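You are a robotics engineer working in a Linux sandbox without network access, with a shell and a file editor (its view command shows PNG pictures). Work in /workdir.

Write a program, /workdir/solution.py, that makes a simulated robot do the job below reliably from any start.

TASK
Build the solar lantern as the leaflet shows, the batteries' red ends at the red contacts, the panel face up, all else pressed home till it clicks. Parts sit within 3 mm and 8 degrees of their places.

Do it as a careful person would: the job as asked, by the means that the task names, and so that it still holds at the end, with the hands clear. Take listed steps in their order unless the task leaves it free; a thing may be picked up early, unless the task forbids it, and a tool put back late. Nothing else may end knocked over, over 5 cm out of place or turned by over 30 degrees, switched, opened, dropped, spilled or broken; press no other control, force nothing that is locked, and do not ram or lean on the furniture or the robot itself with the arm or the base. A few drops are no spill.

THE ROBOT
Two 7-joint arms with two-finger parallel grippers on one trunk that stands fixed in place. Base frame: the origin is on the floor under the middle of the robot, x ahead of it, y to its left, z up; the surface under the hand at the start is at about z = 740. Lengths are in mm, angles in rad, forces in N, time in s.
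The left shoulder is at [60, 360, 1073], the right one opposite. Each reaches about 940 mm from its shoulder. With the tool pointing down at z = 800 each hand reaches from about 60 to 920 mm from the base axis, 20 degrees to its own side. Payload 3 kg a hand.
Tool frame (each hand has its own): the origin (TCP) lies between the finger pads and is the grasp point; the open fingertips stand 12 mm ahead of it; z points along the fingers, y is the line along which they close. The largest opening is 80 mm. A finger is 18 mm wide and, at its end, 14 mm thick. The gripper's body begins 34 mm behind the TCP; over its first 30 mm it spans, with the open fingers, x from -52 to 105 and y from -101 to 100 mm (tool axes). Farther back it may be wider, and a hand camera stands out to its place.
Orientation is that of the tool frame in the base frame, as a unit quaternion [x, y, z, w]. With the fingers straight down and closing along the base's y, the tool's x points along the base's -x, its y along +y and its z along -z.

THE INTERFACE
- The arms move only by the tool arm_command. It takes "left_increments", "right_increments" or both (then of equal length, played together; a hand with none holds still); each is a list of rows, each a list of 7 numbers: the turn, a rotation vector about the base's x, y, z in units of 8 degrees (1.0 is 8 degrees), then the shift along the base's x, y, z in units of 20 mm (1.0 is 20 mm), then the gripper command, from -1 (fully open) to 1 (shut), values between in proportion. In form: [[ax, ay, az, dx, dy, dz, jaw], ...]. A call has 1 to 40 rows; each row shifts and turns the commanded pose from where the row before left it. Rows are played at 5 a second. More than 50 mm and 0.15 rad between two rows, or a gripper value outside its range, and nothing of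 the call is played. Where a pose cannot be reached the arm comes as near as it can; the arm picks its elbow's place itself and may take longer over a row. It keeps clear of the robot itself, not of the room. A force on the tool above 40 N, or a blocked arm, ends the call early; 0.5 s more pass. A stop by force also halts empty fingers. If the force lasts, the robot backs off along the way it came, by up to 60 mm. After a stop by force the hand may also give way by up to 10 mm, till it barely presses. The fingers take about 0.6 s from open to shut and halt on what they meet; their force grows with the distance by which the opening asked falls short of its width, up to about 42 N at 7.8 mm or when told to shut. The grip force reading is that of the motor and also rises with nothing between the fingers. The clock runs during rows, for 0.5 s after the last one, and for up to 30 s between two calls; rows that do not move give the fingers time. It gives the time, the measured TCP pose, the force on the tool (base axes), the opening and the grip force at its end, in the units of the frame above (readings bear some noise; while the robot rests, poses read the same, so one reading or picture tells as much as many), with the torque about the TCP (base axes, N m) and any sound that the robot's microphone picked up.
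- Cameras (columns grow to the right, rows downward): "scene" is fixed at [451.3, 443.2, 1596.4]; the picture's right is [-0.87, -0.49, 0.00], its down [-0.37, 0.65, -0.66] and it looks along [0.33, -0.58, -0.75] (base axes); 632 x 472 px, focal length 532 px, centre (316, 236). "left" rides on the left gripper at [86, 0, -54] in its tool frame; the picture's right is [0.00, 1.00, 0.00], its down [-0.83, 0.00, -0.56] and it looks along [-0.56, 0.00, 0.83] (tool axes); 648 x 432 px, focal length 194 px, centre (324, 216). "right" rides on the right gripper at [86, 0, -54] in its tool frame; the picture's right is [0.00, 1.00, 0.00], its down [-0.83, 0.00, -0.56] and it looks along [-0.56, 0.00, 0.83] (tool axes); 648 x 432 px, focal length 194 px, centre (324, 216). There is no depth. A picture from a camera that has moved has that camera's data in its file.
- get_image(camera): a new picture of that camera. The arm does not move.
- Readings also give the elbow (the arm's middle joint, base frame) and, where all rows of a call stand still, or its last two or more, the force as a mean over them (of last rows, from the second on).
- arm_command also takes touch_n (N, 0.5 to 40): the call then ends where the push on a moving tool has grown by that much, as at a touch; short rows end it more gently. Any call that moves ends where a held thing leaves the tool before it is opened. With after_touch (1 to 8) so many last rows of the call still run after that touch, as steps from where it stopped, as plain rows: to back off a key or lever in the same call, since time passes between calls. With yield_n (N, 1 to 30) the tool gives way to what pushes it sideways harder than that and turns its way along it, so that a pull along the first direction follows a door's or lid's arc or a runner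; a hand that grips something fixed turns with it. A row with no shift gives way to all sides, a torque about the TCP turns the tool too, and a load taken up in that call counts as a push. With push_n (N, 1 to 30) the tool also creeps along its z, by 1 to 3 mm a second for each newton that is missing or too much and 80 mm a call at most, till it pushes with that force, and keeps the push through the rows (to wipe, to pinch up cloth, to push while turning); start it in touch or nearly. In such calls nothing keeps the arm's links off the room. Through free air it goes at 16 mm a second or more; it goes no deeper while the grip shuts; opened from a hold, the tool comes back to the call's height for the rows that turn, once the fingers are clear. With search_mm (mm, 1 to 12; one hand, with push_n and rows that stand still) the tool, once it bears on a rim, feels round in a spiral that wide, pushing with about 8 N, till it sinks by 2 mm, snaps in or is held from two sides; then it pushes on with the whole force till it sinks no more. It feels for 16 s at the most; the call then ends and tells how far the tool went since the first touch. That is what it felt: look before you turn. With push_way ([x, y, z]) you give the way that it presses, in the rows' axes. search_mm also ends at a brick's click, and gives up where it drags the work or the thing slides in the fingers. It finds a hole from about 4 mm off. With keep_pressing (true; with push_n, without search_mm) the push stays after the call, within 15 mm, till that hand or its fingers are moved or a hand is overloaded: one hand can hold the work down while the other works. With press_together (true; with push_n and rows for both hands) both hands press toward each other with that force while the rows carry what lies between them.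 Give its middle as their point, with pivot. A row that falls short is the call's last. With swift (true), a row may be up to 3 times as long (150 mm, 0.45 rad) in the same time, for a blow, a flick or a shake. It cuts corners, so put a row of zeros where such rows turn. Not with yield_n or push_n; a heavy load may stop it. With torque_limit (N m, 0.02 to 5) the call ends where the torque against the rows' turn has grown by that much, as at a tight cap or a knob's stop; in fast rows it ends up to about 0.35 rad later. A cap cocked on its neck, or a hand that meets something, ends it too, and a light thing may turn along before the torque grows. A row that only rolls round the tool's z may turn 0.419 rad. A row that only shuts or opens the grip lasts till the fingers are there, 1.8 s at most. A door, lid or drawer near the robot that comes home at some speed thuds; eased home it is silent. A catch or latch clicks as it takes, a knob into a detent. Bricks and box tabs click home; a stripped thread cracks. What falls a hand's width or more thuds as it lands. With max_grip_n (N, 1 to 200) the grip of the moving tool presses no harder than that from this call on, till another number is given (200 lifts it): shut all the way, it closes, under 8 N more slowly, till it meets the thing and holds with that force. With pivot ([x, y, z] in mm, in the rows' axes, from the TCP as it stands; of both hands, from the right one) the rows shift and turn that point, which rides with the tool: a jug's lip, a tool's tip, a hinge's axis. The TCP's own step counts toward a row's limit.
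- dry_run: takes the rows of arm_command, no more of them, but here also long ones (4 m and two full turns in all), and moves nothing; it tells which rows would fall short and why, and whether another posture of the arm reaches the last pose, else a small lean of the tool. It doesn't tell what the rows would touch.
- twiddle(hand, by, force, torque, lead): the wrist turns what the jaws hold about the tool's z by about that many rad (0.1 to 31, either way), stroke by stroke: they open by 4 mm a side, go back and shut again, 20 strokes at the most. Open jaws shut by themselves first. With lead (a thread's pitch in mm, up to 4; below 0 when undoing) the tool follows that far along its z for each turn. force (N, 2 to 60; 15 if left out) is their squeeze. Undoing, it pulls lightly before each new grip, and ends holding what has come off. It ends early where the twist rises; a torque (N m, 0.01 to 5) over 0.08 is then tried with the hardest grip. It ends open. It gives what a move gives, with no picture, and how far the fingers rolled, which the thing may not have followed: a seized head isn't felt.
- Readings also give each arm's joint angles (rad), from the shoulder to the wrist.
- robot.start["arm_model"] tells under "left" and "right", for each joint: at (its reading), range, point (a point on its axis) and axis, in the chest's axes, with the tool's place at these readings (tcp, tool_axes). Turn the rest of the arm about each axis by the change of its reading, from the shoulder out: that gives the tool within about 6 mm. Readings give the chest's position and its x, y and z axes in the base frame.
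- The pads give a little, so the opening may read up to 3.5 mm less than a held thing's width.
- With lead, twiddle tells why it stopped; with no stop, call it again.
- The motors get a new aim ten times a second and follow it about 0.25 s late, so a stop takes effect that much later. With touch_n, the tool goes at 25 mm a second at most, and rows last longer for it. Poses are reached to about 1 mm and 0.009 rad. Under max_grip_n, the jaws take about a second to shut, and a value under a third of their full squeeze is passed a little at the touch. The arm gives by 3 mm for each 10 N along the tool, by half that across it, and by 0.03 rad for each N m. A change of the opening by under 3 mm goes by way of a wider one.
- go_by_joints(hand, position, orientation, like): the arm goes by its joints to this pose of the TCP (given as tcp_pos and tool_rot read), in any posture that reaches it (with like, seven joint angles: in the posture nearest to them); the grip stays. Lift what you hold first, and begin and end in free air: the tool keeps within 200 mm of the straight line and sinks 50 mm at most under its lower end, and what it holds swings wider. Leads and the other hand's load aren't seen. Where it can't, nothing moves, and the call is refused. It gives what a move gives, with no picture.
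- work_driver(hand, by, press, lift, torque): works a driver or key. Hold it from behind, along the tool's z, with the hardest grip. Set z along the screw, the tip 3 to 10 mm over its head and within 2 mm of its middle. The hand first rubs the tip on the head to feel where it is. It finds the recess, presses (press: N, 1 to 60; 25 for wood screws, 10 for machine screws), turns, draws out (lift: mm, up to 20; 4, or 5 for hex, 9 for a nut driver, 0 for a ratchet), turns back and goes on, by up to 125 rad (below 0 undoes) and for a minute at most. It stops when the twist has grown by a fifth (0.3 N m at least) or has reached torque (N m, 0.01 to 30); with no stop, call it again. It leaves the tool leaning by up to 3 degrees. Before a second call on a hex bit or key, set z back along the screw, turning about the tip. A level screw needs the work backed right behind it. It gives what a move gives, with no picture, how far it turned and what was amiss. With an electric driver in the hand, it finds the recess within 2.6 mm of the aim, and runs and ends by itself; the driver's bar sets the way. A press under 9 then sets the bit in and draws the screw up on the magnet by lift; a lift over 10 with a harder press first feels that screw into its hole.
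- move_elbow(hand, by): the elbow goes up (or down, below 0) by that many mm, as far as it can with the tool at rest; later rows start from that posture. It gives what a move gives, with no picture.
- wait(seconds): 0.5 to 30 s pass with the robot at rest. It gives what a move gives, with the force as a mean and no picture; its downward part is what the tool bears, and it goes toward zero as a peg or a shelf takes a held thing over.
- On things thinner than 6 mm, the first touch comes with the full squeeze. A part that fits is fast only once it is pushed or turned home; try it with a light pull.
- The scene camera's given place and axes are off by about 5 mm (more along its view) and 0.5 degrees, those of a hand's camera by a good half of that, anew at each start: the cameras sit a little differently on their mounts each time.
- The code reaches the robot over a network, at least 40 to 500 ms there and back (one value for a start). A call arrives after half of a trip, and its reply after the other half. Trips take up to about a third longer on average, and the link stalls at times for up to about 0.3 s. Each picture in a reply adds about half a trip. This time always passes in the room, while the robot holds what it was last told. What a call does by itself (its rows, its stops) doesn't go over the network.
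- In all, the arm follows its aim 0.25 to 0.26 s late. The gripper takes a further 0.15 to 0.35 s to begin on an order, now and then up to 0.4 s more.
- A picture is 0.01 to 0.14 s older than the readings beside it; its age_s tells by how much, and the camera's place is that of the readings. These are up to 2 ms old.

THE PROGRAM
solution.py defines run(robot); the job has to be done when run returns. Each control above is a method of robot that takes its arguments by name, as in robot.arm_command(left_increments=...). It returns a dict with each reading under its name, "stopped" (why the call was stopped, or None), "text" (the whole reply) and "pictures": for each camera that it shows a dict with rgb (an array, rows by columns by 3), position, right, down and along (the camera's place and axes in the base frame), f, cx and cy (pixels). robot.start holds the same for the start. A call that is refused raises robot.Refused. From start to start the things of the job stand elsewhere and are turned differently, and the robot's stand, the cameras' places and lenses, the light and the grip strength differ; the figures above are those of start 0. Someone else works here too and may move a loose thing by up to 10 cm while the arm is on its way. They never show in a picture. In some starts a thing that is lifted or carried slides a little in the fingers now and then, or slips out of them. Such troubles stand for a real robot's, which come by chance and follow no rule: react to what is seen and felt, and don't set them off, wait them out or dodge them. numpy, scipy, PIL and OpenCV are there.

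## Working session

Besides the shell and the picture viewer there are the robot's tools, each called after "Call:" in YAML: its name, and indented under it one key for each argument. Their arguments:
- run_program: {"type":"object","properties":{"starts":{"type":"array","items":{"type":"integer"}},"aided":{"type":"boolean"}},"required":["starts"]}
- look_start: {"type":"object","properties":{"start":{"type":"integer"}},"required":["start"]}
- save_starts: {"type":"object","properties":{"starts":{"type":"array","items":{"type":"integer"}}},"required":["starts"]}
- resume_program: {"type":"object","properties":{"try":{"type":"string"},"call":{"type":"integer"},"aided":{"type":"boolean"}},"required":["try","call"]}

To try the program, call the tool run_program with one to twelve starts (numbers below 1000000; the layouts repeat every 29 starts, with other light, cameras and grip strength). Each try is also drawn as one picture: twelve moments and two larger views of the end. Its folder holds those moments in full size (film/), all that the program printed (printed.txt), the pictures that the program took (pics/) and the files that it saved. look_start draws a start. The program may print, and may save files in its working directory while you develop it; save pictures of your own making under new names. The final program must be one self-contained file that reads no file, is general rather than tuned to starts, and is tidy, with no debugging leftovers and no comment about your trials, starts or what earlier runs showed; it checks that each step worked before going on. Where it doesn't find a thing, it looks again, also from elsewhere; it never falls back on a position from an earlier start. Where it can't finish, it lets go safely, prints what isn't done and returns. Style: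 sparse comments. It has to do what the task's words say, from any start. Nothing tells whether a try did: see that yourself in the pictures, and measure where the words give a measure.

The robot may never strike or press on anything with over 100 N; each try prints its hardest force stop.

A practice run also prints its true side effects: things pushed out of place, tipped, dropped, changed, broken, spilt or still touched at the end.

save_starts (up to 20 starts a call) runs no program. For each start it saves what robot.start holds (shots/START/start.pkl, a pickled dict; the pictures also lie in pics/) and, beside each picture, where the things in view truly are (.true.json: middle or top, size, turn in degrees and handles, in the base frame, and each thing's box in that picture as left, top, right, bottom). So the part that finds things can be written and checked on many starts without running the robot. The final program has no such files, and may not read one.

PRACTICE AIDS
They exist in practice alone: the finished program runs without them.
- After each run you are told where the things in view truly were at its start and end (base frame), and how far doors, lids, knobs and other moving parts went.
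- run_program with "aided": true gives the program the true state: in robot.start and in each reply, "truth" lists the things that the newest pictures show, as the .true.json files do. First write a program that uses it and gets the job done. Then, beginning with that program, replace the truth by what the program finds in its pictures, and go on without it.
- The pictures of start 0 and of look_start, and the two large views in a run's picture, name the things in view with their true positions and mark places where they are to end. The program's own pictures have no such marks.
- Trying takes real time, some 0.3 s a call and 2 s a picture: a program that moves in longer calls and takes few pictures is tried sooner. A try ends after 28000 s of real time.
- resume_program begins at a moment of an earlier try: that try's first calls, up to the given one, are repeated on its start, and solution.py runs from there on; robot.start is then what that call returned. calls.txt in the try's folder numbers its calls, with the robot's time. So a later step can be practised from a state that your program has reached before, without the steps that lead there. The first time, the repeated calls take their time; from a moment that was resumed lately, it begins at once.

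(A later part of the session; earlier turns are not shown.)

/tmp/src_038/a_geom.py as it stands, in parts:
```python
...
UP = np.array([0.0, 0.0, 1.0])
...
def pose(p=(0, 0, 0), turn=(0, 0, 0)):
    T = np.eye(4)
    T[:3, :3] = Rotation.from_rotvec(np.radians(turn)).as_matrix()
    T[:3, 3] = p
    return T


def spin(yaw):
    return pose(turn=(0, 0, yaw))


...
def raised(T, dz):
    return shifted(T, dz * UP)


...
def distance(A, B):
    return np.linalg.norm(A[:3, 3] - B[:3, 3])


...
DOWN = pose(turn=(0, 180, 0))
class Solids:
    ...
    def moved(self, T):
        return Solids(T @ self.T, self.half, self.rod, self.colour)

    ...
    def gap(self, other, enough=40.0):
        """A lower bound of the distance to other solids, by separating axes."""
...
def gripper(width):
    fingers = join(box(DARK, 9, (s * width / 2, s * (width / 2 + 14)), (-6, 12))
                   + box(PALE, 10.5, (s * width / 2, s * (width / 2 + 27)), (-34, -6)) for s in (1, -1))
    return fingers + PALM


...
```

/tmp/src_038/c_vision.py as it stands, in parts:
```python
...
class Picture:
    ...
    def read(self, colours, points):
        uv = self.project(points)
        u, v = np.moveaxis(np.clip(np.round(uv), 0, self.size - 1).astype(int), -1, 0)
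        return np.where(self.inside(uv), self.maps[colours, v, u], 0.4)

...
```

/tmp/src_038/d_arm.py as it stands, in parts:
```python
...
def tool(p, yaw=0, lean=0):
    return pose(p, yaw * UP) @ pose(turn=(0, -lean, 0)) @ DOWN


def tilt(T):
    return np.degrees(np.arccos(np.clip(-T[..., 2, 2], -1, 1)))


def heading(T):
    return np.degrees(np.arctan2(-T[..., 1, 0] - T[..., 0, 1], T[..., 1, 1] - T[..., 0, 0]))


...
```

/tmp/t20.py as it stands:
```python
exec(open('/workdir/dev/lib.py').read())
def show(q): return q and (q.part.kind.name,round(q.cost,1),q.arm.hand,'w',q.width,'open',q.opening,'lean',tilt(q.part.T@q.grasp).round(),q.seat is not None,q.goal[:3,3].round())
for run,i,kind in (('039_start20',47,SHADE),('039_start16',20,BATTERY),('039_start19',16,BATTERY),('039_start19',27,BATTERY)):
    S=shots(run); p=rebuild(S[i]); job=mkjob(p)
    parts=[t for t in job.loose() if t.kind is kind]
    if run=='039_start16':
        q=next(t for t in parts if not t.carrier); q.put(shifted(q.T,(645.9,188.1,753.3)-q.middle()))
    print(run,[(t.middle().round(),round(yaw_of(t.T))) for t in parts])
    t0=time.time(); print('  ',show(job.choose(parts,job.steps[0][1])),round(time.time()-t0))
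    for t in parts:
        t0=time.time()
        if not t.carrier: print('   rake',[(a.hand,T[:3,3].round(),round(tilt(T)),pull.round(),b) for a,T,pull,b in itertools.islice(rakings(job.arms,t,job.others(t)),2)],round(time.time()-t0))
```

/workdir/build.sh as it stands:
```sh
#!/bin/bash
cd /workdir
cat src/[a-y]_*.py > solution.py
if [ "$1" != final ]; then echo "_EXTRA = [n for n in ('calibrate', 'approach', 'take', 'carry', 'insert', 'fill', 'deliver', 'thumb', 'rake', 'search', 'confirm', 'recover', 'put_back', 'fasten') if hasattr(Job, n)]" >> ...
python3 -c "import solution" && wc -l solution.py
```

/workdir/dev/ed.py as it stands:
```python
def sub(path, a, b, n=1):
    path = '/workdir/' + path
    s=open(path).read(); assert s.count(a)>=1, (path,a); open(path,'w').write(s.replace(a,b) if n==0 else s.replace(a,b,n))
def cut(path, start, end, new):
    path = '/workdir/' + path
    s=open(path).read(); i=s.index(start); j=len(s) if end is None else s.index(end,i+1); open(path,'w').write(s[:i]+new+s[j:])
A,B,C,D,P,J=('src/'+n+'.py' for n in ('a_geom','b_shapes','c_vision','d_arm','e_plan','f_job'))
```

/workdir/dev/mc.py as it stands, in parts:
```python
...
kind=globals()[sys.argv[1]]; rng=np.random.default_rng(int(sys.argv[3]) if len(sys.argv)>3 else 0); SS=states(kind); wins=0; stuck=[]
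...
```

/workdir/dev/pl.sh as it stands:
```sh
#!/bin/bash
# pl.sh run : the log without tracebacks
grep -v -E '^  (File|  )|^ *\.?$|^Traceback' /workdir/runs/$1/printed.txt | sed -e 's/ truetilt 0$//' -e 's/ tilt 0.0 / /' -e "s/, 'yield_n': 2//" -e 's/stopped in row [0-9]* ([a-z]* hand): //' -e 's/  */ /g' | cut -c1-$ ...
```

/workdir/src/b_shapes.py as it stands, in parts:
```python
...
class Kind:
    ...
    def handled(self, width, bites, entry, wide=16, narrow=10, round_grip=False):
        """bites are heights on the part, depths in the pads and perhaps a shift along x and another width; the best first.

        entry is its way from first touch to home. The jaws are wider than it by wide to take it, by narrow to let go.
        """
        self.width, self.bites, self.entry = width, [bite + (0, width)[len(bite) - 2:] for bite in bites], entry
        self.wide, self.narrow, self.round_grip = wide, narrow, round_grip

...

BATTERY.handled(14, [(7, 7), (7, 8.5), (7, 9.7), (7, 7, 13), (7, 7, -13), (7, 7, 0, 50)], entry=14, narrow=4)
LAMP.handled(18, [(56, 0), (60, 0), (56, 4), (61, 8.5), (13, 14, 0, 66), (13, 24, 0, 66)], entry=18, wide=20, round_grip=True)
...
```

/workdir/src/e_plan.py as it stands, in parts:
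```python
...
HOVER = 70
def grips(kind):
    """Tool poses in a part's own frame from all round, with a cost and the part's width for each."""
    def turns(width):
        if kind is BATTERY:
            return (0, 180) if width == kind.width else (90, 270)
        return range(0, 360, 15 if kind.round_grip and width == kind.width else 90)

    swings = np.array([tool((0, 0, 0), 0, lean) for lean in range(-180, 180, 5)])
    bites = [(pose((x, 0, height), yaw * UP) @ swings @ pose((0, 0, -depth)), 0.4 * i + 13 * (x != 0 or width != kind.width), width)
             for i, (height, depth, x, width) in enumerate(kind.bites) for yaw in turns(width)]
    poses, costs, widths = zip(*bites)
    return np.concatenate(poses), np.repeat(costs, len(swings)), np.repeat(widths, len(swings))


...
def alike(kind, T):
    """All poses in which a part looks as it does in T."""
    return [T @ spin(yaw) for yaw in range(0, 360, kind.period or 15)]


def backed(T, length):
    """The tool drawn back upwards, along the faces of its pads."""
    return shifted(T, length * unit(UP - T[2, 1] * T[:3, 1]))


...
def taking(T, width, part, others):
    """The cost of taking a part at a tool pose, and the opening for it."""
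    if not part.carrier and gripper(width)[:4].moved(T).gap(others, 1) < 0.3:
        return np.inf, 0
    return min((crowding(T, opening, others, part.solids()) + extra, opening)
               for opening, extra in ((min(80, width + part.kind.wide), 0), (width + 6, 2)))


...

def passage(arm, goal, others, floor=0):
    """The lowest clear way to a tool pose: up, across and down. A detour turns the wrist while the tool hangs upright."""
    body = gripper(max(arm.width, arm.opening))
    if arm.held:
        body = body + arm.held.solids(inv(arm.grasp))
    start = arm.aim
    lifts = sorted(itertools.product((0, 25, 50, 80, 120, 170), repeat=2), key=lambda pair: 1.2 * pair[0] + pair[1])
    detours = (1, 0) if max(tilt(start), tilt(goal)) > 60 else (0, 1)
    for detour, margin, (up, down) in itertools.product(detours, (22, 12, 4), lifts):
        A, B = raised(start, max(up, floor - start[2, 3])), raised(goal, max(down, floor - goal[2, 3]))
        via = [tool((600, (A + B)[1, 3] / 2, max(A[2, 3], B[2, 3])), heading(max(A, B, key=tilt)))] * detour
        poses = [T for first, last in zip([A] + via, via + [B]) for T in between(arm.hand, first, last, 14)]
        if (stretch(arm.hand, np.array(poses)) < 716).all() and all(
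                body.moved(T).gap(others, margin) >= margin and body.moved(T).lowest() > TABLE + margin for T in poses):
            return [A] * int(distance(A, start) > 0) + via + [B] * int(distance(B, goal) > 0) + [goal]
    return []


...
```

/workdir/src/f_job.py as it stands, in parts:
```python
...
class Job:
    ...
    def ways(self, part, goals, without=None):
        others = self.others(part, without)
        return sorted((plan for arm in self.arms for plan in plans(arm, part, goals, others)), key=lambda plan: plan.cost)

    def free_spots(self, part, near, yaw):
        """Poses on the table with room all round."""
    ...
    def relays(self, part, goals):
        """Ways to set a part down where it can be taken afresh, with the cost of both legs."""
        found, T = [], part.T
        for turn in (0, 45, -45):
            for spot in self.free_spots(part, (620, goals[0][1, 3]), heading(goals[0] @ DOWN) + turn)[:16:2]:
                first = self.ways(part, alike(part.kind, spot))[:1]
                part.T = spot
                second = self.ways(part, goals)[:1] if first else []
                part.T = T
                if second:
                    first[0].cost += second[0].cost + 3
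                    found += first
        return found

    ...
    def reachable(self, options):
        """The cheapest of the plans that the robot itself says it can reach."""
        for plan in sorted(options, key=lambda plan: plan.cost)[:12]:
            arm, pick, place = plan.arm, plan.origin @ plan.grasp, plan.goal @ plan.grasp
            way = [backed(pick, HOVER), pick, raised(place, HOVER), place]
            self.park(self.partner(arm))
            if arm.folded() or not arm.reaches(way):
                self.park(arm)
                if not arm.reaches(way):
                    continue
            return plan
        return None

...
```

Call:
run_program:
  starts: [16,19,20,11,13,14]
  aided: true

```text
start 16: the program ran to its end; ended at 699 s after 324 calls; force stops 0; side effects: none; picture: runs/040_start16/film.png
truly, at the start (base frame, mm): lantern foot middle [741.0, -109.0, 756.0], turned -82.0 degrees; lantern solar panel middle [690.0, 124.0, 756.0], turned -55.0 degrees; red-ended battery middle [630.0, 210.0, 753.0], turned 35.0 degrees; red-ended battery middle [656.0, 173.0, 753.0], turned 35.0 degrees; lamp unit middle [799.0, 64.0, 774.0], turned -82.0 degrees; opal shade middle [833.0, 226.0, 776.0], turned -117.0 degrees; corner post middle [843.0, -177.0, 804.0], turned -85.0 degrees; corner post middle [847.0, -217.0, 804.0], turned -85.0 degrees; corner post middle [850.0, -257.0, 804.0], turned -85.0 degrees; corner post middle [853.0, -297.0, 804.0], turned -85.0 degrees; lantern roof middle [736.0, -268.0, 754.0], turned -103.0 degrees; panel frame middle [804.0, -447.0, 748.0], turned -67.0 degrees; parts rest middle [665.0, 160.0, 747.0], turned -55.0 degrees
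truly, at the end (base frame, mm): lantern foot middle [741.0, -109.0, 756.0], turned -82.0 degrees; lantern solar panel middle [690.0, 124.0, 756.0], turned -55.0 degrees; red-ended battery middle [584.0, -146.0, 747.0], turned -81.0 degrees; red-ended battery middle [565.0, -149.0, 747.0], turned -79.0 degrees; lamp unit middle [799.0, 64.0, 774.0], turned -82.0 degrees; opal shade middle [833.0, 226.0, 776.0], turned -117.0 degrees; corner post middle [843.0, -177.0, 804.0], turned -85.0 degrees; corner post middle [847.0, -217.0, 804.0], turned -85.0 degrees; corner post middle [850.0, -257.0, 804.0], turned -85.0 degrees; corner post middle [853.0, -297.0, 804.0], turned -85.0 degrees; lantern roof middle [736.0, -268.0, 754.0], turned -103.0 degrees; panel frame middle [804.0, -447.0, 748.0], turned -67.0 degrees; parts rest middle [665.0, 160.0, 747.0], turned -55.0 degrees
                                                                                                                                                                                                                                                                                                                                                                                                                                                                                                                                                                                                                                                                                                                                                                                                                                                                                                                                                                                                                                                                                                                                                                                                                                                                                                                                                                                                                                                                                                                                                                 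                                                                                                                                                                                                                                                                                                                                                                                                                                                                                                                                                                                                                                                                                                                                                                                                                                                                                                                                                                                                                                 .

start 19: the program ran to its end; ended at 1552 s after 688 calls; force stops 0; side effects: none; picture: runs/040_start19/film.png
truly, at the start (base frame, mm): lantern foot middle [774.0, -89.0, 756.0], turned -86.0 degrees; lantern solar panel middle [603.0, -34.0, 756.0], turned -100.0 degrees; red-ended battery middle [621.0, 68.0, 753.0], turned -10.0 degrees; red-ended battery middle [613.0, 24.0, 753.0], turned -10.0 degrees; lamp unit middle [815.0, 96.0, 774.0], turned -76.0 degrees; opal shade middle [693.0, 175.0, 776.0], turned -89.0 degrees; corner post middle [859.0, -235.0, 804.0], turned -100.0 degrees; corner post middle [852.0, -274.0, 804.0], turned -100.0 degrees; corner post middle [845.0, -313.0, 804.0], turned -100.0 degrees; corner post middle [838.0, -353.0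, 804.0], turned -100.0 degrees; lantern roof middle [729.0, -288.0, 754.0], turned -77.0 degrees; panel frame middle [734.0, -426.0, 748.0], turned -124.0 degrees; parts rest middle [610.0, 9.0, 747.0], turned -100.0 degrees
truly, at the end (base frame, mm): lantern foot middle [773.0, -88.0, 756.0], turned -85.0 degrees; lantern solar panel middle [774.0, -88.0, 872.0], turned -85.0 degrees; lamp unit middle [773.0, -88.0, 790.0], turned -85.0 degrees; opal shade middle [773.0, -88.0, 818.0], turned 95.0 degrees; corner post middle [735.0, -134.0, 803.0], turned -85.0 degrees; corner post middle [812.0, -43.0, 803.0], turned -100.0 degrees; corner post middle [819.0, -127.0, 803.0], turned -115.0 degrees; corner post middle [728.0, -50.0, 803.0], turned 171.0 degrees; lantern roof middle [773.0, -88.0, 861.0], turned -85.0 degrees; panel frame middle [773.0, -88.0, 869.0], turned -85.0 degrees
                                                                                                                                                                                                                                                                                                                                                                                                                                                                                                                                                                                                                                                                                                                                                                                                                                                                                                                                                                                                                                                                                                                                                                                                                                                                                                                                                                                                                                                                                                                                                 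                                                                                                                                                                                                                                                                                                                                                                                                                                                                                                                                                                                                                                                                                                                                                                                                                                                                                                                                                                                                                                                 .

start 20: the program ran to its end; ended at 1084 s after 556 calls; force stops 0; side effects: none; picture: runs/040_start20/film.png
truly, at the start (base frame, mm): lantern foot middle [775.0, -73.0, 756.0], turned -90.0 degrees; lantern solar panel middle [632.0, 41.0, 756.0], turned -95.0 degrees; red-ended battery middle [641.0, 145.0, 753.0], turned -5.0 degrees; red-ended battery middle [637.0, 100.0, 753.0], turned -5.0 degrees; lamp unit middle [800.0, 43.0, 774.0], turned -87.0 degrees; opal shade middle [815.0, 169.0, 776.0], turned -114.0 degrees; corner post middle [859.0, -264.0, 804.0], turned -121.0 degrees; corner post middle [839.0, -298.0, 804.0], turned -121.0 degrees; corner post middle [818.0, -332.0, 804.0], turned -121.0 degrees; corner post middle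 [798.0, -367.0, 804.0], turned -121.0 degrees; lantern roof middle [670.0, -288.0, 754.0], turned -95.0 degrees; panel frame middle [686.0, -408.0, 748.0], turned -98.0 degrees; parts rest middle [636.0, 85.0, 747.0], turned -95.0 degrees; post holder middle [828.0, -315.0, 752.0], turned -121.0 degrees
truly, at the end (base frame, mm): lantern foot middle [775.0, -73.0, 756.0], turned -90.0 degrees; lantern solar panel middle [632.0, 41.0, 756.0], turned -95.0 degrees; lamp unit middle [775.0, -73.0, 790.0], turned -90.0 degrees; opal shade middle [775.0, -73.0, 818.0], turned -90.0 degrees; corner post middle [733.0, -31.0, 803.0], turned -135.0 degrees; corner post middle [733.0, -115.0, 803.0], turned -105.0 degrees; corner post middle [817.0, -31.0, 803.0], turned -105.0 degrees; corner post middle [817.0, -115.0, 803.0], turned -120.0 degrees; lantern roof middle [705.0, -295.0, 754.0], turned 59.0 degrees; panel frame middle [686.0, -408.0, 748.0], turned -98.0 degrees
                                                                                                                                                                                                                                                                                                                                                                                                                                                                                                                                                                                                                                                                                                                                                                                                                                                                                                                                                                                                                                                                                                                                                                                                                                                                                                                                                                                                                                                              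                                                                                                                                                                                                                                                                                                                                                                                                                                                                                                                                                                                                                                                                                                                                                                                                                                                                                                                                                                                                                                                                                                                                    .

start 11: the program ran to its end; ended at 1155 s after 490 calls; force stops 0; side effects: none; picture: runs/040_start11/film.png
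truly, at the start (base frame, mm): lantern foot middle [726.0, -60.0, 756.0], turned -75.0 degrees; lantern solar panel middle [626.0, 70.0, 756.0], turned -91.0 degrees; red-ended battery middle [627.0, 174.0, 753.0], turned -1.0 degrees; red-ended battery middle [626.0, 129.0, 753.0], turned -1.0 degrees; lamp unit middle [787.0, 64.0, 774.0], turned -94.0 degrees; opal shade middle [885.0, 108.0, 776.0], turned -87.0 degrees; corner post middle [808.0, -227.0, 804.0], turned -73.0 degrees; corner post middle [820.0, -266.0, 804.0], turned -73.0 degrees; corner post middle [831.0, -304.0, 804.0], turned -73.0 degrees; corner post middle [843.0, -342.0, 804.0], turned -73.0 degrees; lantern roof middle [662.0, -195.0, 754.0], turned -92.0 degrees; panel frame middle [698.0, -313.0, 748.0], turned -74.0 degrees; parts rest middle [626.0, 114.0, 747.0], turned -91.0 degrees
truly, at the end (base frame, mm): lantern foot middle [726.0, -59.0, 756.0], turned -76.0 degrees; lantern solar panel middle [625.0, 70.0, 756.0], turned -91.0 degrees; lamp unit middle [726.0, -59.0, 790.0], turned -75.0 degrees; opal shade middle [902.0, 37.0, 767.0], turned -37.0 degrees; corner post middle [808.0, -227.0, 804.0], turned -73.0 degrees; corner post middle [820.0, -266.0, 804.0], turned -73.0 degrees; corner post middle [831.0, -304.0, 804.0], turned -73.0 degrees; corner post middle [843.0, -342.0, 804.0], turned -73.0 degrees; lantern roof middle [662.0, -195.0, 754.0], turned -92.0 degrees; panel frame middle [698.0, -313.0, 748.0], turned -74.0 degrees
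                                                                                                                                                                                                                                                                                                                                                                                                                                                                                                                                                                                                                                                                                                                                                                                                                                                                                                                                                                                                                                                                                                                                                                                                                                                                                                                                                                                                                                                                                                                                                                                                                                                                                                                                                                                                                                                                                                                                                                                                                                                                                                                                                                                                                                                                                                                                                                                                                                                                                                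                                                                                                  .

start 13: the program ran to its end; ended at 2091 s after 1045 calls; force stops 1, the hardest at 40 N; side effects: none; picture: runs/040_start13/film.png
truly, at the start (base frame, mm): lantern foot middle [703.0, -82.0, 756.0], turned -104.0 degrees; lantern solar panel middle [613.0, 80.0, 756.0], turned -93.0 degrees; red-ended battery middle [619.0, 184.0, 753.0], turned -3.0 degrees; red-ended battery middle [616.0, 139.0, 753.0], turned -3.0 degrees; lamp unit middle [844.0, 42.0, 774.0], turned -92.0 degrees; opal shade middle [791.0, 210.0, 776.0], turned -72.0 degrees; corner post middle [794.0, -200.0, 804.0], turned -96.0 degrees; corner post middle [790.0, -240.0, 804.0], turned -96.0 degrees; corner post middle [786.0, -280.0, 804.0], turned -96.0 degrees; corner post middle [782.0, -320.0, 804.0], turned -96.0 degrees; lantern roof middle [649.0, -232.0, 754.0], turned -84.0 degrees; panel frame middle [600.0, -337.0, 748.0], turned -91.0 degrees; parts rest middle [616.0, 124.0, 747.0], turned -93.0 degrees; post holder middle [788.0, -260.0, 752.0], turned -96.0 degrees
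truly, at the end (base frame, mm): lantern foot middle [703.0, -83.0, 756.0], turned -104.0 degrees; lantern solar panel middle [612.0, 77.0, 756.0], turned -100.0 degrees; lamp unit middle [703.0, -83.0, 790.0], turned -104.0 degrees; opal shade middle [703.0, -83.0, 818.0], turned -104.0 degrees; corner post middle [793.0, 211.0, 744.0], turned -59.0 degrees; corner post middle [734.0, -133.0, 803.0], turned -89.0 degrees; corner post middle [672.0, -32.0, 803.0], turned -74.0 degrees; corner post middle [754.0, -52.0, 803.0], turned -74.0 degrees; lantern roof middle [649.0, -232.0, 754.0], turned -84.0 degrees; panel frame middle [600.0, -337.0, 748.0], turned -91.0 degrees; parts rest middle [615.0, 123.0, 747.0], turned -93.0 degrees
                                                                                                                                                                                                                                                                                                                                                                                                                                                                                                                                                                                                                                                                                                                                                                                                                                                                                                                                                                                                                                                                                                                                                                                                                                                                                                                                                                                                                                                                                                                                                                                                                                                                                                                 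                                                                                                                                                                                                                                                                                                                                                                                                                                                                                                                                                                                                                                                                                                                                                                                                                                                                                 .

start 14: the program ran to its end; ended at 1279 s after 686 calls; force stops 0; side effects: none; picture: runs/040_start14/film.png
truly, at the start (base frame, mm): lantern foot middle [759.0, -88.0, 756.0], turned -60.0 degrees; lantern solar panel middle [690.0, 92.0, 756.0], turned -80.0 degrees; red-ended battery middle [673.0, 194.0, 753.0], turned 10.0 degrees; red-ended battery middle [681.0, 150.0, 753.0], turned 10.0 degrees; lamp unit middle [792.0, 75.0, 774.0], turned -91.0 degrees; opal shade middle [889.0, 82.0, 776.0], turned -58.0 degrees; corner post middle [822.0, -212.0, 804.0], turned -93.0 degrees; corner post middle [820.0, -252.0, 804.0], turned -93.0 degrees; corner post middle [818.0, -292.0, 804.0], turned -93.0 degrees; corner post middle [816.0, -332.0, 804.0], turned -93.0 degrees; lantern roof middle [653.0, -264.0, 754.0], turned -62.0 degrees; panel frame middle [714.0, -385.0, 748.0], turned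 -87.0 degrees; parts rest middle [683.0, 135.0, 747.0], turned -80.0 degrees; post holder middle [819.0, -272.0, 752.0], turned -93.0 degrees
truly, at the end (base frame, mm): lantern foot middle [682.0, -105.0, 756.0], turned -61.0 degrees; lantern solar panel middle [681.0, -105.0, 872.0], turned -61.0 degrees; lamp unit middle [682.0, -105.0, 790.0], turned -151.0 degrees; opal shade middle [682.0, -105.0, 818.0], turned -61.0 degrees; corner post middle [665.0, -162.0, 803.0], turned -76.0 degrees; corner post middle [698.0, -48.0, 803.0], turned -91.0 degrees; corner post middle [739.0, -121.0, 803.0], turned -76.0 degrees; corner post middle [625.0, -89.0, 803.0], turned 163.0 degrees; lantern roof middle [682.0, -105.0, 861.0], turned -61.0 degrees; panel frame middle [682.0, -105.0, 869.0], turned -61.0 degrees
                                                                                                                                                                                                                                                                                                                                                                                                                                                                                                                                                                                                                                                                                                                                                                                                                                                                                                                                                                                                                                                                                                                                                                                                                                                                                                                                                                                                                                                                                                                                                                                                                              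                                                                                                                                                                                                                                                                                                                                                                                                                                                                                                                                                                                                                                                                                                                                                                                                                                                                                                                                                                    .
```

```bash
cd /workdir && ./build.sh; N=6000 python3 dev/sm.py 040 | sed -E 's/(NOPLAN RAKED False[^!]*![^!]*! ?){2,}/ ...x /; s/ h\([a-z ]* 0.00\)//g; s/ \[[-0-9. ]*\] yaw [-0-9.]* truetilt/ tt/g; s/ C\(T[^)]*\)//g' | grep -v -E "start(19|14)" | cut -c1-1900
```

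```text
1878 solution.py
040_start11  |BAr DD battery tu0.93 FOUND(3.3 tt 11) U |BAr tP* U |BArR t |BAr tP* U |LAl tP* |SHl DD shade U tu0.88 h(shade a 0.93) FOUND(90.0 tt 90) NOPLAN tPP tu0.91 h(shade a 0.90) FOUND(90.0 tt 90) RAKED True NOPLAN tPP tu0.90 h(shade a 0.90) FOUND(90.0 tt 90) RAKED True NOPLAN tPP tu0.90 h(shade a 0.90) FOUND(90.0 tt 90) RAKED True NOPLAN tPP tu0.89 h(shade a 0.93) FOUND(90.0 tt 90) RAKED True NOPLAN tPP tu0.85 h(shade a 0.86) FOUND(90.0 tt 90) RAKED True NOPLAN tPP tu0.90 h(shade a 0.91) FOUND(90.0 tt 90) RAKED True NOPLAN tPP tu0.91 h(shade a 0.92) FOUND(90.0 tt 90) RAKED True NOPLAN tPP tu0.90 h(shade a 0.92) FOUND(90.0 tt 90) RAKED True NOPLAN tPP tu0.86 h(shade a 0.89) FOUND(90.0 tt 90) RAKED True NOPLAN tPP tu0.91 h(shade a 0.90) FOUND(90.0 tt 90) RAKED True !approach the shade does not stay put! U  ...x !fill no way to bring the shade to its place! Not done: shade, post, post, post, post, roof, solar panel, panel frame (no way to bring the shade to its place) END 1154|1245
040_start13  |BAr DD battery tu0.57 U tu0.49 U tu0.48 U tu0.64 U tu0.45 tu0.50 FOUND(3.3 tt 176) U |BAr tP* |BArR t |BAr tP* U |LAl tP* |SHl DD shade tu0.83 h(shade a 0.91) FOUND(0.0 tt 0) |SHl tt [shade] tt* U |POr {#368T} DD post U tu0.65 h(post a 0.89) FOUND(90.0 tt 90) U |POr tPt*P |POr tP* |POr t*P NOPLAN tPP tu0.80 h(post a 0.95) FOUND(90.0 tt 90) RAKED True |POlR t U |POlR t |POr {DROP #607} !carry the post slipped out! U tu0.90 h(post a 0.96) FOUND(90.0 tt 90) |POr tPPtPPt !insert the post is upside down! tu0.89 h(post a 0.97) FOUND(90.0 tt 90) U |POlR t U |POlR t |POlR {#804 STOP} t |POlR t |POlR t |POlR t |POlR t |POlR t !fill too many tries! Not done: post, roof, solar panel, panel frame (too many tries) END 2091|2207
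040_start16  |BAr DD battery tu0.84 FOUND(4.8 tt 133) |BAlR t |BAr t !take the fingers met something over the battery! tu0.91 h(battery a 0.83) FOUND(0.0 tt 169) |BAr t !take the fingers met something over the battery! U tu0.89 h(battery a 0.84) FOUND(0.0 tt 169) |BAr t !take the fingers met something over the battery! tu0.89 h(battery a 0.84) FOUND(0.0 tt 169) U |BAr t !take the fingers met something over the battery! tu0.89 h(battery a 0.87) FOUND(0.0 tt 11) |BAr t !take the fingers met something over the battery! tu0.89 h(battery a 0.84) FOUND(0.0 tt 169) U |BAr t !take the fingers met something over the battery! tu0.89 h(battery a 0.87) FOUND(0.0 tt 11) |BAr t !take the fingers met something over the battery! tu0.90 h(battery a 0.83) FOUND(0.0 tt 169) U |BAr t !take the fingers met something over the battery! tu0.90 h(battery a 0.83) FOUND(0.0 tt 169) |BAr t !take the fingers met something over the battery! tu0.90 h(battery a 0.83) FOUND(0.0 tt 169) U |BAr t !take the fingers met something over the battery! !fill the fingers met something over the battery! Not done: battery, battery, lamp unit, shade, post, post, post, post, roof, solar panel, panel frame (the fingers met something over the battery) END 699|714
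040_start20  |BAr DD battery tu0.91 FOUND(4.2 tt 54) |BAlR t |BAr |BAr tP* |BAr tP* |LAl tP* |SHl {#185T} DD shade U tu0.90 h(shade a 0.90) FOUND(0.0 tt 0) U |SHr t [shade] t3* |POr DD post tu0.92 FOUND(0.0 tt 0) |POr tP* |POr t*P |POr t*P |POr tPP* |ROr DD roof tu0.91 h(roof a 0.55) FOUND(179.5 tt 180)  ...x !fill no way to bring the roof to its place! Not done: roof, solar panel, panel frame (no way to bring the roof to its place) END 1084|1174
```

```bash
cd /workdir && dev/pl.sh 040_start16 190 | sed -n 15,34p | grep -v dry; echo; dev/pl.sh 040_start13 230 | grep -A70 "post is upside down; " | grep -E "PLAN|dry|STOP|stopped|force|TROUBLE|RETR" | head -24;  dev/pl.sh 040_start13 230 | grep -B3 -A3 "#804"; echo; dev/pl.sh 040_start11 190 | grep -A24 "RETRIEVED shade" | grep -v -E "hunt|tumbled" | head -14
```

```text
[69|91] DEVDROP battery 2 25 [665.4 143.3 801.9]
the battery slipped out; trying again
[138|158] tumbled 0.84 pic 19 from [649.2 201.6 753.8] battery at [640.7 198.1 753.6] yaw 37.2 tilt 4.8 ERR [-0.3 0.1 0.6] yaw 0.2 truetilt 133
[138|158] hunt 0.00 battery at [640.7 198.1 753.6] yaw 37.2 tilt 4.8 ERR [-0.3 0.1 0.6] yaw 0.2 truetilt 133
[138|158] RETRIEVED battery at [640.7 198.1 753.6] yaw 37.2 tilt 4.8 ERR [-0.3 0.1 0.6] yaw 0.2 truetilt 133
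[138|177] PLAN battery left last=False cost 23.8 lean 0 then 0 tilted 0 to [ 584.3 -145.7 740. ] call 69
[163|182] pic 20 sure 0.93 parts rest at [664.7 159.4 747.5] yaw -55.3 ERR [-0.3 -0.6 0.5] yaw -0.3
[165|184] pic 21 sure 0.96 parts rest at [665.4 158.5 747.5] yaw -55.3 ERR [ 0.4 -1.5 0.5] yaw -0.3
[166|187] #75 l {'touch_n': 4} at [632.0, 207.2, 762.4] F [-0.2, 0.2, 0.9] w 66.2 
[183|204] watch [(array([ 505. , -288.7, 899.3]), 60, 20)] worker -171
[183|206] pic 24 foot 0.96 at [ 740.9 -108.1 756.5] yaw -81.2 ERR [-0.1 0.9 0.5] yaw 0.8
[183|206] held 0.77 w 49.3 slid [ 0.9 0.2 -2.1] [0. 0.2 0. ] battery at [ 585.6 -146.6 799.1] yaw -81.0 tilt 0.4 ERR [-1.4 -0.6 2.1] yaw 0.0 truetilt 2
[186|211] #87 l {'touch_n': 2.5} at [583.6, -146.2, 754.2] F [0.5, -0.5, 0.4] w 49.3 touch; t
[200|221] PLAN battery right last=True cost 2.8 lean 0 then 0 tilted 0 to [ 755.7 -105.8 760. ] call 92
[205|224] pic 25 sure 0.91 battery at [ 584.1 -146. 747. ] yaw -80.9 ERR [ 0.1 0. -0. ] yaw 0.1 truetilt 11
[207|226] pic 26 sure 0.85 battery at [ 584.2 -145.6 747. ] yaw -81.2 ERR [ 0.2 0.4 -0. ] yaw -0.2 truetilt 11
[208|228] #98 r {'touch_n': 4} at [584.8, -145.0, 766.1] F [0.1, -1.0, 0.1] w 29.6 touch; 
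[210|228] TROUBLE in take the fingers met something over the battery
the fingers met something over the battery; trying again
[237|256] tumbled 0.91 pic 30 from [ 576.6 -156.2 750.4] battery at [ 584.3 -146. 747.6] yaw -80.8 tilt 2.7 ERR [0.3 0. 0.6] yaw 0.2 truetilt 11

[1479|1549] RETRIEVED post at [566.9 -65.7 743.9] yaw 23.4 tilt 90.0 ERR [-0.1 0.3 -0.1] yaw -0.0 truetilt 90
[1523|1594] PLAN post left last=False cost 43.6 lean 0 then 0 tilted 90 to [844.8 239.9 743.9] call 696
[1582|1646] dry left hand would fall short: row 19, 20, 21, 22, 23, 24, 25, 26, 27, 28, 29, 30, 31, 32 (row 19: the arm is stretched; short by 19.0 mm and 0.175 rad; another posture of the arm reaches the last pose)
[1593|1653] dry left hand would fall short: row 9, 10, 11, 12, 13, 14, 15, 16, 17, 18, 19, 20, 21, 22 (row 9: the arm is stretched; short by 20.0 mm and 0.192 rad; another posture of the arm reaches the last pose)
[1593|1654] dry left hand would fall short: row 9, 10, 11, 12, 13, 14, 15, 16, 17, 18, 19, 20, 21 (row 9: the arm is stretched; short by 14.0 mm and 0.157 rad; another posture of the arm reaches the last pose)
[1593|1655] dry left hand would fall short: row 9, 10, 11, 12, 13, 14, 15, 16, 17, 18, 19, 20, 21 (row 9: the arm is stretched; short by 14.0 mm and 0.157 rad; another posture of the arm reaches the last pose)
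[1593|1656] dry left hand would fall short: row 9, 10, 11, 12, 13, 14, 15, 16, 17, 18, 19 (row 9: the arm is stretched; short by 8.0 mm and 0.105 rad; another posture of the arm reaches the last pose)
[1593|1657] dry left hand would fall short: row 9, 10, 11, 12, 13, 14, 15, 16, 17, 18, 19 (row 9: the arm is stretched; short by 8.0 mm and 0.105 rad; another posture of the arm reaches the last pose)
[1593|1658] dry left hand would fall short: row 9, 10, 11, 12, 13, 14, 15, 16, 17 (row 9: the arm is stretched; short by 3.0 mm and 0.035 rad; another posture of the arm reaches the last pose)
[1593|1659] dry left hand would fall short: row 9, 10, 11, 12, 13, 14, 15, 16, 17 (row 9: the arm is stretched; short by 3.0 mm and 0.035 rad; another posture of the arm reaches the last pose)
[1593|1673] dry left hand would fall short: row 9, 10, 11, 12, 13, 14, 15, 16, 17, 18, 19, 20, 21, 22 (row 9: the arm is stretched; short by 20.0 mm and 0.192 rad; another posture of the arm reaches the last pose)
[1593|1674] dry left hand would fall short: row 9, 10, 11, 12, 13, 14, 15, 16, 17, 18, 19, 20, 21, 22 (row 9: the arm is stretched; short by 20.0 mm and 0.192 rad; another posture of the arm reaches the last pose)
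[1593|1675] dry left hand would fall short: row 9, 10, 11, 12, 13, 14, 15, 16, 17, 18, 19, 20, 21 (row 9: the arm is stretched; short by 14.0 mm and 0.157 rad; another posture of the arm reaches the last pose)
[1593|1676] dry left hand would fall short: row 9, 10, 11, 12, 13, 14, 15, 16, 17, 18, 19, 20, 21 (row 9: the arm is stretched; short by 14.0 mm and 0.157 rad; another posture of the arm reaches the last pose)
[1593|1677] dry left hand would fall short: row 9, 10, 11, 12, 13, 14, 15, 16, 17, 18, 19 (row 9: the arm is stretched; short by 8.0 mm and 0.105 rad; another posture of the arm reaches the last pose)
[1593|1678] dry left hand would fall short: row 9, 10, 11, 12, 13, 14, 15, 16, 17, 18, 19 (row 9: the arm is stretched; short by 8.0 mm and 0.105 rad; another posture of the arm reaches the last pose)
[1593|1679] dry left hand would fall short: row 9, 10, 11, 12, 13, 14, 15, 16, 17 (row 9: the arm is stretched; short by 3.0 mm and 0.035 rad; another posture of the arm reaches the last pose)
[1593|1680] dry left hand would fall short: row 9, 10, 11, 12, 13, 14, 15, 16, 17 (row 9: the arm is stretched; short by 3.0 mm and 0.035 rad; another posture of the arm reaches the last pose)
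[1593|1680] PLAN post left last=False cost 41.6 lean 0 then 0 tilted 90 to [844.8 239.9 743.9] call 743
[1662|1727] dry left hand would fall short: row 12, 13, 14, 15, 16, 17, 18, 19, 20, 21, 22, 23, 24, 25, 26, 27, 28, 29, 30, 31, 32, 33, 34, 35, 36, 37, 38, 39, 40 (row 12: the arm is stretched; short by 4.0 mm and 0.
[1668|1731] dry left hand would fall short: row 8, 9, 10, 11, 12, 13, 14, 15, 16, 17, 18, 19, 20, 21, 22 (row 8: the arm is stretched; short by 4.0 mm and 0.035 rad; another posture of the arm reaches the last pose)
[1668|1733] dry left hand would fall short: row 9, 10, 11, 12, 13, 14, 15, 16, 17, 18, 19, 20, 21 (row 9: the arm is stretched; short by 16.0 mm and 0.175 rad; another posture of the arm reaches the last pose)
[1668|1734] dry left hand would fall short: row 9, 10, 11, 12, 13, 14, 15, 16, 17, 18, 19, 20, 21 (row 9: the arm is stretched; short by 16.0 mm and 0.175 rad; another posture of the arm reaches the last pose)
[1668|1735] dry left hand would fall short: row 9, 10, 11, 12, 13, 14, 15, 16, 17, 18, 19 (row 9: the arm is stretched; short by 9.0 mm and 0.105 rad; another posture of the arm reaches the last pose)
[1688|1766] pic 163 sure 0.97 post at [792.9 209.4 743.9] yaw 31.0 tilt 90.0 ERR [ 0.9 0.4 -0.1] yaw 0.0 truetilt 90
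[1691|1769] pic 164 sure 0.88 post at [792.6 209.5 743.9] yaw 31.3 tilt 90.0 ERR [ 0.6 0.5 -0.1] yaw 0.0 truetilt 90
[1693|1771] #797 l {'touch_n': 4} at [758.2, 190.4, 754.5] F [0.1, 1.1, 0.3] w 21.6 
[1705|1778] #804 l {} at [758.0, 189.9, 752.3] F [0.1, -1.3, 1.1] w 10.0 the force on the tool passed its limit a
[1718|1791] watch [(array([792.9, 8.9, 867.2]), 90, 40)] worker 31
[1718|1794] pic 167 foot 0.88 at [702.8 -82.5 756.5] yaw -104.0 ERR [-0.2 0.5 0.5] yaw 0.0
[1718|1794] held 0.84 w 6.6 slid [-0.3 -0.4 1.7] [-0.1 -0.3 -0. ] post at [794.2 209.5 793. ] yaw 33.2 tilt 90.2 ERR [ 1.2 -0.5 1. ] yaw 0.0 truetilt 90

[422|490] RETRIEVED shade at [884.3 82.9 767. ] yaw -129.6 tilt 90.0 ERR [ 0.3 -0.1 0. ] yaw -2.6 truetilt 90
[422|491] NOPLAN
[446|509] #232 l {'touch_n': 2} at [878.8, 105.1, 809.0] F [-0.9, -0.1, 0.8] w 0.1 touch; 
[453|516] #233 l {'push_n': 2.5} at [795.9, 153.9, 776.5] F [-0.3, 0.8, -0.2] w 0.1 
[462|517] #234 l {'push_n': 2.5} at [783.2, 159.9, 803.8] F [-0.2, -0.3, 0.7] w 0.1 
[479|563] RETRIEVED shade at [885.6 78.9 767. ] yaw -157.4 tilt 90.0 ERR [ 0.6 -1.1 0. ] yaw -29.4 truetilt 90
[479|563] RAKED True
[479|563] NOPLAN
[506|588] #250 l {'touch_n': 2} at [879.8, 101.1, 808.9] F [-0.4, 0.4, -0.6] w 0.1 touch; 
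[513|596] #251 l {'push_n': 2.5} at [795.5, 149.4, 775.8] F [-0.1, 0.1, -0.6] w 0.1 
[522|597] #252 l {'push_n': 2.5} at [784.8, 155.8, 803.8] F [-0.4, 0.0, -0.5] w 0.1 
[539|636] RETRIEVED shade at [890.2 72.6 767. ] yaw -106.1 tilt 90.0 ERR [ 0.2 -0.4 0. ] yaw 18.9 truetilt 90
[539|636] RAKED True
[539|636] NOPLAN
```

```bash
cd /workdir && export OMP_NUM_THREADS=1; python3 - <<'EOF'
exec(open('dev/ed.py').read())
sub(B, "(7, 7, 13), (7, 7, -13), (7, 7, 0, 50)], entry=14, narrow=4)", "(7, 7, 13), (7, 7, -13), (7, 7, 5, 50), (7, 7, -5, 50)],\n                entry=14, narrow=4)")
sub(B, "perhaps a shift along x and another width", "perhaps a shift across them and another width")
sub(P, """    bites = [(pose((x, 0, height), yaw * UP) @ swings @ pose((0, 0, -depth)), 0.4 * i + 13 * (x != 0 or width != kind.width), width)
""", """    bites = [(spin(yaw) @ pose((x, 0, height)) @ swings @ pose((0, 0, -depth)), 0.4 * i + 13 * (x != 0 or width != kind.width), width)
""")
sub(P, "    if not part.carrier and gripper(width)[:4].moved(T).gap(others, 1) < 0.3:", "    if gripper(width - 2)[:4].moved(T).gap(others, 1) < 0.3:")
sub(P, """def passage(arm, goal, others, floor=0):
    \"\"\"The lowest clear way to a tool pose: up, across and down. A detour turns the wrist while the tool hangs upright.\"\"\"
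""", """def detour(A, B):
    \"\"\"A pose in easy reach between two others, where the wrist can turn while the tool hangs upright.\"\"\"
    return tool((600, (A + B)[1, 3] / 2, max(A[2, 3], B[2, 3])), heading(max(A, B, key=tilt)))


def passage(arm, goal, others, floor=0):
    \"\"\"The lowest clear way to a tool pose: up, across and down.\"\"\"
""")
sub(P, """    detours = (1, 0) if max(tilt(start), tilt(goal)) > 60 else (0, 1)
    for detour, margin, (up, down) in itertools.product(detours, (22, 12, 4), lifts):
""", """    steep = max(tilt(start), tilt(goal)) > 60
    for roundabout, margin, (up, down) in itertools.product((steep, not steep), (22, 12, 4), lifts):
""")
sub(P, """        via = [tool((600, (A + B)[1, 3] / 2, max(A[2, 3], B[2, 3])), heading(max(A, B, key=tilt)))] * detour
""", """        via = [detour(A, B)] if roundabout else []
""")
sub(J, """            way = [backed(pick, HOVER), pick, raised(place, HOVER), place]
""", """            via = [detour(pick, raised(place, HOVER))] if max(tilt(pick), tilt(place)) > 60 else []
            way = [backed(pick, HOVER), pick, *via, raised(place, HOVER), place]
""")
sub(J, """            for spot in self.free_spots(part, (620, goals[0][1, 3]), heading(goals[0] @ DOWN) + turn)[:16:2]:
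                first = self.ways(part, alike(part.kind, spot))[:1]
""", """            for spot in self.free_spots(part, (620, goals[0][1, 3]), heading(goals[0] @ DOWN) + turn)[:16:2]:
                first = self.ways(part, alike(part.kind, spot))[:1] if distance(spot, T) > 15 else []
""")
EOF
sed -i "s/(('039_start20',47,SHADE),/(('040_start16',20,BATTERY),/; s/if run=='039_start16':/if run=='039_start16':/" /tmp/t20.py; python3 /tmp/t20.py; cat dev/mc.py | head -60
```

```text
040_start16 [(array([644., 201., 754.]), 37), (array([633., 212., 753.]), 35)]
   ('battery', np.float64(24.1), 'left', 'w', np.int64(50), 'open', np.int64(66), 'lean', np.float64(5.0), False, array([ 584., -146.,  740.])) 6
   rake [] 0
039_start16 [(array([646., 188., 753.]), 35), (array([634., 212., 753.]), 35)]
   ('battery', np.float64(23.8), 'left', 'w', np.int64(50), 'open', np.int64(66), 'lean', np.float64(0.0), False, array([ 584., -146.,  740.])) 6
   rake [] 0
039_start19 [(array([618.,  31., 754.]), -42), (array([625.,  68., 753.]), -10)]
   ('battery', np.float64(24.8), 'right', 'w', np.int64(50), 'open', np.int64(66), 'lean', np.float64(0.0), False, array([ 585., -176.,  740.])) 7
   rake [] 0
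039_start19 [(array([618.,  31., 754.]), -42), (array([624.,  66., 752.]), -10)]
   ('battery', np.float64(25.8), 'left', 'w', np.int64(50), 'open', np.int64(66), 'lean', np.float64(1.0), False, array([ 585., -176.,  740.])) 5
   rake [('left', array([563.,  46., 760.]), 0, array([106., -28.,   0.]), True), ('right', array([568.,  40., 762.]), 15, array([106., -28.,   0.]), True)] 0
   rake [('left', array([627.,  65., 761.]), 15, array([49., 49.,  0.]), False), ('left', array([616.,  66., 761.]), 15, array([49., 49.,  0.]), False)] 0
"""offline: can the planner get a fallen part home? usage: mc.py kind n [seed]"""
exec(open('/workdir/dev/lib.py').read())
import copy
RUNS=['028_start1','028_start2','028_start7','028_start13','028_start14','028_start15','027_start11','027_start12']
def states(kind):
    out=[]
    for run in RUNS:
        for s in shots(run):
            if 'carry' in s['tag'] and any(h and n==kind.name for n,T,c,h in s['things']): out.append(s)
    return out
def attitude(kind,rng):
    if kind is POST: return ON_SIDE
    if kind is BATTERY: return np.eye(4)
    opts={LAMP:[0,120,90],SHADE:[0,90,180]}.get(kind,[0,0,180])
    return pose(turn=(0,rng.choice(opts),0))
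import os; exec(os.environ.get("X",""))
kind=globals()[sys.argv[1]]; rng=np.random.default_rng(int(sys.argv[3]) if len(sys.argv)>3 else 0); SS=states(kind); wins=0; stuck=[]
for n in range(int(sys.argv[2])):
    s=SS[rng.integers(len(SS))]; p=rebuild(s); job=mkjob(p); part=p.held
    if kind is POST:
        job.steps=sorted([st for st in job.steps if st[0] is POST],key=lambda st:-(job.foot.T@st[1])[0,3])
        for t in [t for t in job.loose() if t.kind is POST and t is not part]: job.book(t,job.steps[0],job.foot.T@job.steps[0][1])
    src={POST:HOLDER,BATTERY:REST,PANEL:REST}.get(kind); src=[t for t in p.things if t.kind is src][0].T[:3,3] if src else np.array({LAMP:(810,50,0),SHADE:(820,170,0),ROOF:(660,-260,0),FRAME:(680,-390,0)}[kind])
    others=job.others(part)
    while 1:
        T=spin(rng.uniform(0,360))@attitude(kind,rng); k=rng.uniform(0,1); c=k*src+(1-k)*job.foot.T[:3,3]+rng.normal(0,55,3)
        T=shifted(T,c-part.solids(T).T[:,:3,3].mean(0)); T=raised(T,TABLE-part.solids(T).lowest()); part.T=T
        if part.solids().gap(others)>0 and 560<c[0]<915: break
    if kind in (POST,BATTERY) and rng.random()<.5:
        d=np.cross(UP,T[:3,2 if kind is POST else 0])*rng.choice([-1,1])
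        for _ in range(int(rng.uniform(0,120))):
            if part.solids(shifted(part.T,d)).gap(others)<0 or not 560<part.middle()[0]<915: break
            part.T=shifted(part.T,d)
    log=f'{n} {(part.middle()-job.foot.T[:3,3])[:2].round()} x{part.middle()[0]:.0f} tilt {tilt(part.T@DOWN):.0f} gap {part.solids().gap(others,99):.0f}:'; t0=time.time(); ok=False
    for it in range(7):
        pl=job.choose([part],job.steps[0][1])
        if pl and pl.seat is not None: log+=f' DIRECT({tilt(pl.origin@pl.grasp):.0f}>{tilt(pl.goal@pl.grasp):.0f})'; ok=True; break
        if pl:
            th=pl.part; t=tilt(pl.goal@DOWN); log+=f' relay({th.kind.name[:4]},{t:.0f})'; th.T=pl.goal
            if th.kind is not POST and t>5:
                T=spin(heading(pl.goal@DOWN))@(np.eye(4) if t<{SHADE:35,LAMP:55}.get(th.kind,80) else ON_SIDE if th.kind is SHADE else pose(turn=(0,120 if th.kind is LAMP else 180*(t>88),0)))
                T=shifted(T,th.middle()-th.solids(T).T[:,:3,3].mean(0)); th.T=raised(T,TABLE-th.solids(T).lowest())
            continue
        r=next(rakings(job.arms,part,job.others(part)),None)
        if not r:
            log+=f' STUCK pulls {len(pulls(part,job.others(part)))}'; stuck.append((n,job,part)); break
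        log+=f' rake{r[2][:2].round()}'; part.T=shifted(part.T,r[2])
    wins+=ok
    print(log,f'{time.time()-t0:.0f}s',flush=True)
print(kind.name,wins,'of',sys.argv[2])

ims=[]
for n,job,part in stuck[:12]:
    im=np.full((400,400,3),230,np.uint8); c=job.foot.T[:2,3]+(60,-50)
    S=job.others(); order=np.argsort(S.T[:,2,3])
    for i in order:
        q=S[[i]].corners()[:,:2]-c; uv=np.c_[200-q[:,1]*.8,200-q[:,0]*.8].astype(np.int32)
        col={GREEN:(40,140,70),GOLD:(200,150,0),PALE:(170,170,180),DARK:(40,40,40),RED:(200,0,0),BLUE:(0,0,200)}.get(S.colour[i],(250,250,250))
        cv2.fillConvexPoly(im,cv2.convexHull(uv),col)
    q=part.solids().corners()[:,:2]-c; cv2.polylines(im,[cv2.convexHull(np.c_[200-q[:,1]*.8,200-q[:,0]*.8].astype(np.int32))],True,(255,0,255),2)
```

```bash
cd /workdir && ./build.sh
```

```text
1885 solution.py
```

Call:
run_program:
  starts: [61,62,63,64,65,66,67,68,69,70,71,72]

```text
start 61: the program ran to its end; ended at 589 s after 377 calls; force stops 0; side effects: none; picture: runs/041_start61/film.png
truly, at the start (base frame, mm): lantern foot middle [712.0, -67.0, 756.0], turned -97.0 degrees; lantern solar panel middle [633.0, 64.0, 756.0], turned -95.0 degrees; red-ended battery middle [642.0, 168.0, 753.0], turned -5.0 degrees; red-ended battery middle [638.0, 123.0, 753.0], turned -5.0 degrees; lamp unit middle [826.0, -57.0, 774.0], turned -79.0 degrees; opal shade middle [775.0, 173.0, 776.0], turned -111.0 degrees; corner post middle [837.0, -276.0, 804.0], turned -116.0 degrees; corner post middle [819.0, -312.0, 804.0], turned -116.0 degrees; corner post middle [801.0, -348.0, 804.0], turned -116.0 degrees; corner post middle [783.0, -384.0, 804.0], turned -116.0 degrees; lantern roof middle [676.0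, -293.0, 754.0], turned -84.0 degrees; panel frame middle [585.0, -400.0, 748.0], turned -87.0 degrees; parts rest middle [637.0, 108.0, 747.0], turned -95.0 degrees; post holder middle [810.0, -330.0, 752.0], turned -116.0 degrees
truly, at the end (base frame, mm): lantern foot middle [713.0, -66.0, 756.0], turned -97.0 degrees; lantern solar panel middle [712.0, -67.0, 872.0], turned -97.0 degrees; lamp unit middle [713.0, -66.0, 790.0], turned -97.0 degrees; opal shade middle [713.0, -66.0, 818.0], turned -97.0 degrees; corner post middle [666.0, -103.0, 803.0], turned -96.0 degrees; corner post middle [676.0, -20.0, 803.0], turned -97.0 degrees; corner post middle [749.0, -113.0, 803.0], turned -97.0 degrees; corner post middle [759.0, -30.0, 803.0], turned -97.0 degrees; lantern roof middle [713.0, -66.0, 861.0], turned -97.0 degrees; panel frame middle [713.0, -66.0, 869.0], turned -97.0 degrees
                                                                                                                                                                                                                                                                                                                                                                                                                                                                                                                                                                                                                                                                                                                                                                                                                                                                                                                                                                                                                                                                                                                                                                                                                                                                                                                                                                                                                                                                                                                                           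                                                                                                                                                                                                                                                                                                                                                                                                                                                                                                                                                                                                                                                                                                                                                                                                                                                                                                                                                                                                                                                       .

start 62: the program ran to its end; ended at 813 s after 421 calls; force stops 0; side effects: none; picture: runs/041_start62/film.png
truly, at the start (base frame, mm): lantern foot middle [753.0, -47.0, 756.0], turned -93.0 degrees; lantern solar panel middle [628.0, -35.0, 756.0], turned -89.0 degrees; red-ended battery middle [626.0, 69.0, 753.0], turned 1.0 degrees; red-ended battery middle [626.0, 24.0, 753.0], turned 1.0 degrees; lamp unit middle [893.0, 60.0, 774.0], turned -58.0 degrees; opal shade middle [900.0, 178.0, 776.0], turned -57.0 degrees; corner post middle [830.0, -261.0, 804.0], turned -88.0 degrees; corner post middle [832.0, -301.0, 804.0], turned -88.0 degrees; corner post middle [833.0, -341.0, 804.0], turned -88.0 degrees; corner post middle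 [834.0, -381.0, 804.0], turned -88.0 degrees; lantern roof middle [698.0, -250.0, 754.0], turned -87.0 degrees; panel frame middle [748.0, -419.0, 748.0], turned -120.0 degrees; parts rest middle [627.0, 9.0, 747.0], turned -89.0 degrees
truly, at the end (base frame, mm): lantern foot middle [754.0, -46.0, 756.0], turned -93.0 degrees; lantern solar panel middle [754.0, -46.0, 872.0], turned -93.0 degrees; lamp unit middle [754.0, -46.0, 790.0], turned -93.0 degrees; opal shade middle [754.0, -46.0, 818.0], turned -93.0 degrees; corner post middle [793.0, -90.0, 803.0], turned -63.0 degrees; corner post middle [714.0, -1.0, 803.0], turned -64.0 degrees; corner post middle [709.0, -85.0, 803.0], turned -63.0 degrees; corner post middle [798.0, -6.0, 803.0], turned -94.0 degrees; lantern roof middle [754.0, -46.0, 861.0], turned -93.0 degrees; panel frame middle [754.0, -46.0, 869.0], turned -93.0 degrees
                                                                                                                                                                                                                                                                                                                                                                                                                                                                                                                                                                                                                                                                                                                                                                                                                                                                                                                                                                                                                                                                                                                                                                                                                                                                                                                                                                                                                                                                                                                                         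                                                                                                                                                                                                                                                                                                                                                                                                                                                                                                                                                                                                                                                                                                                                                                                                                                                                                                                                                                                                                                                         .

start 63: the program ran to its end; ended at 654 s after 362 calls; force stops 0; side effects: none; picture: runs/041_start63/film.png
truly, at the start (base frame, mm): lantern foot middle [781.0, -102.0, 756.0], turned -100.0 degrees; lantern solar panel middle [686.0, 107.0, 756.0], turned -51.0 degrees; red-ended battery middle [621.0, 188.0, 753.0], turned 39.0 degrees; red-ended battery middle [649.0, 153.0, 753.0], turned 39.0 degrees; lamp unit middle [865.0, 30.0, 774.0], turned -70.0 degrees; opal shade middle [900.0, 202.0, 776.0], turned -75.0 degrees; corner post middle [845.0, -295.0, 804.0], turned -103.0 degrees; corner post middle [835.0, -334.0, 804.0], turned -103.0 degrees; corner post middle [826.0, -373.0, 804.0], turned -103.0 degrees; corner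 post middle [817.0, -412.0, 804.0], turned -103.0 degrees; lantern roof middle [667.0, -260.0, 754.0], turned -73.0 degrees; panel frame middle [590.0, -378.0, 748.0], turned -98.0 degrees; parts rest middle [659.0, 141.0, 747.0], turned -51.0 degrees; post holder middle [831.0, -354.0, 752.0], turned -103.0 degrees
truly, at the end (base frame, mm): lantern foot middle [780.0, -102.0, 756.0], turned -100.0 degrees; lantern solar panel middle [780.0, -101.0, 872.0], turned -100.0 degrees; lamp unit middle [780.0, -102.0, 790.0], turned -100.0 degrees; opal shade middle [780.0, -102.0, 818.0], turned -100.0 degrees; corner post middle [732.0, -136.0, 803.0], turned -85.0 degrees; corner post middle [746.0, -53.0, 803.0], turned -129.0 degrees; corner post middle [815.0, -150.0, 803.0], turned -130.0 degrees; corner post middle [829.0, -67.0, 803.0], turned -100.0 degrees; lantern roof middle [780.0, -102.0, 861.0], turned -99.0 degrees; panel frame middle [780.0, -102.0, 869.0], turned -100.0 degrees
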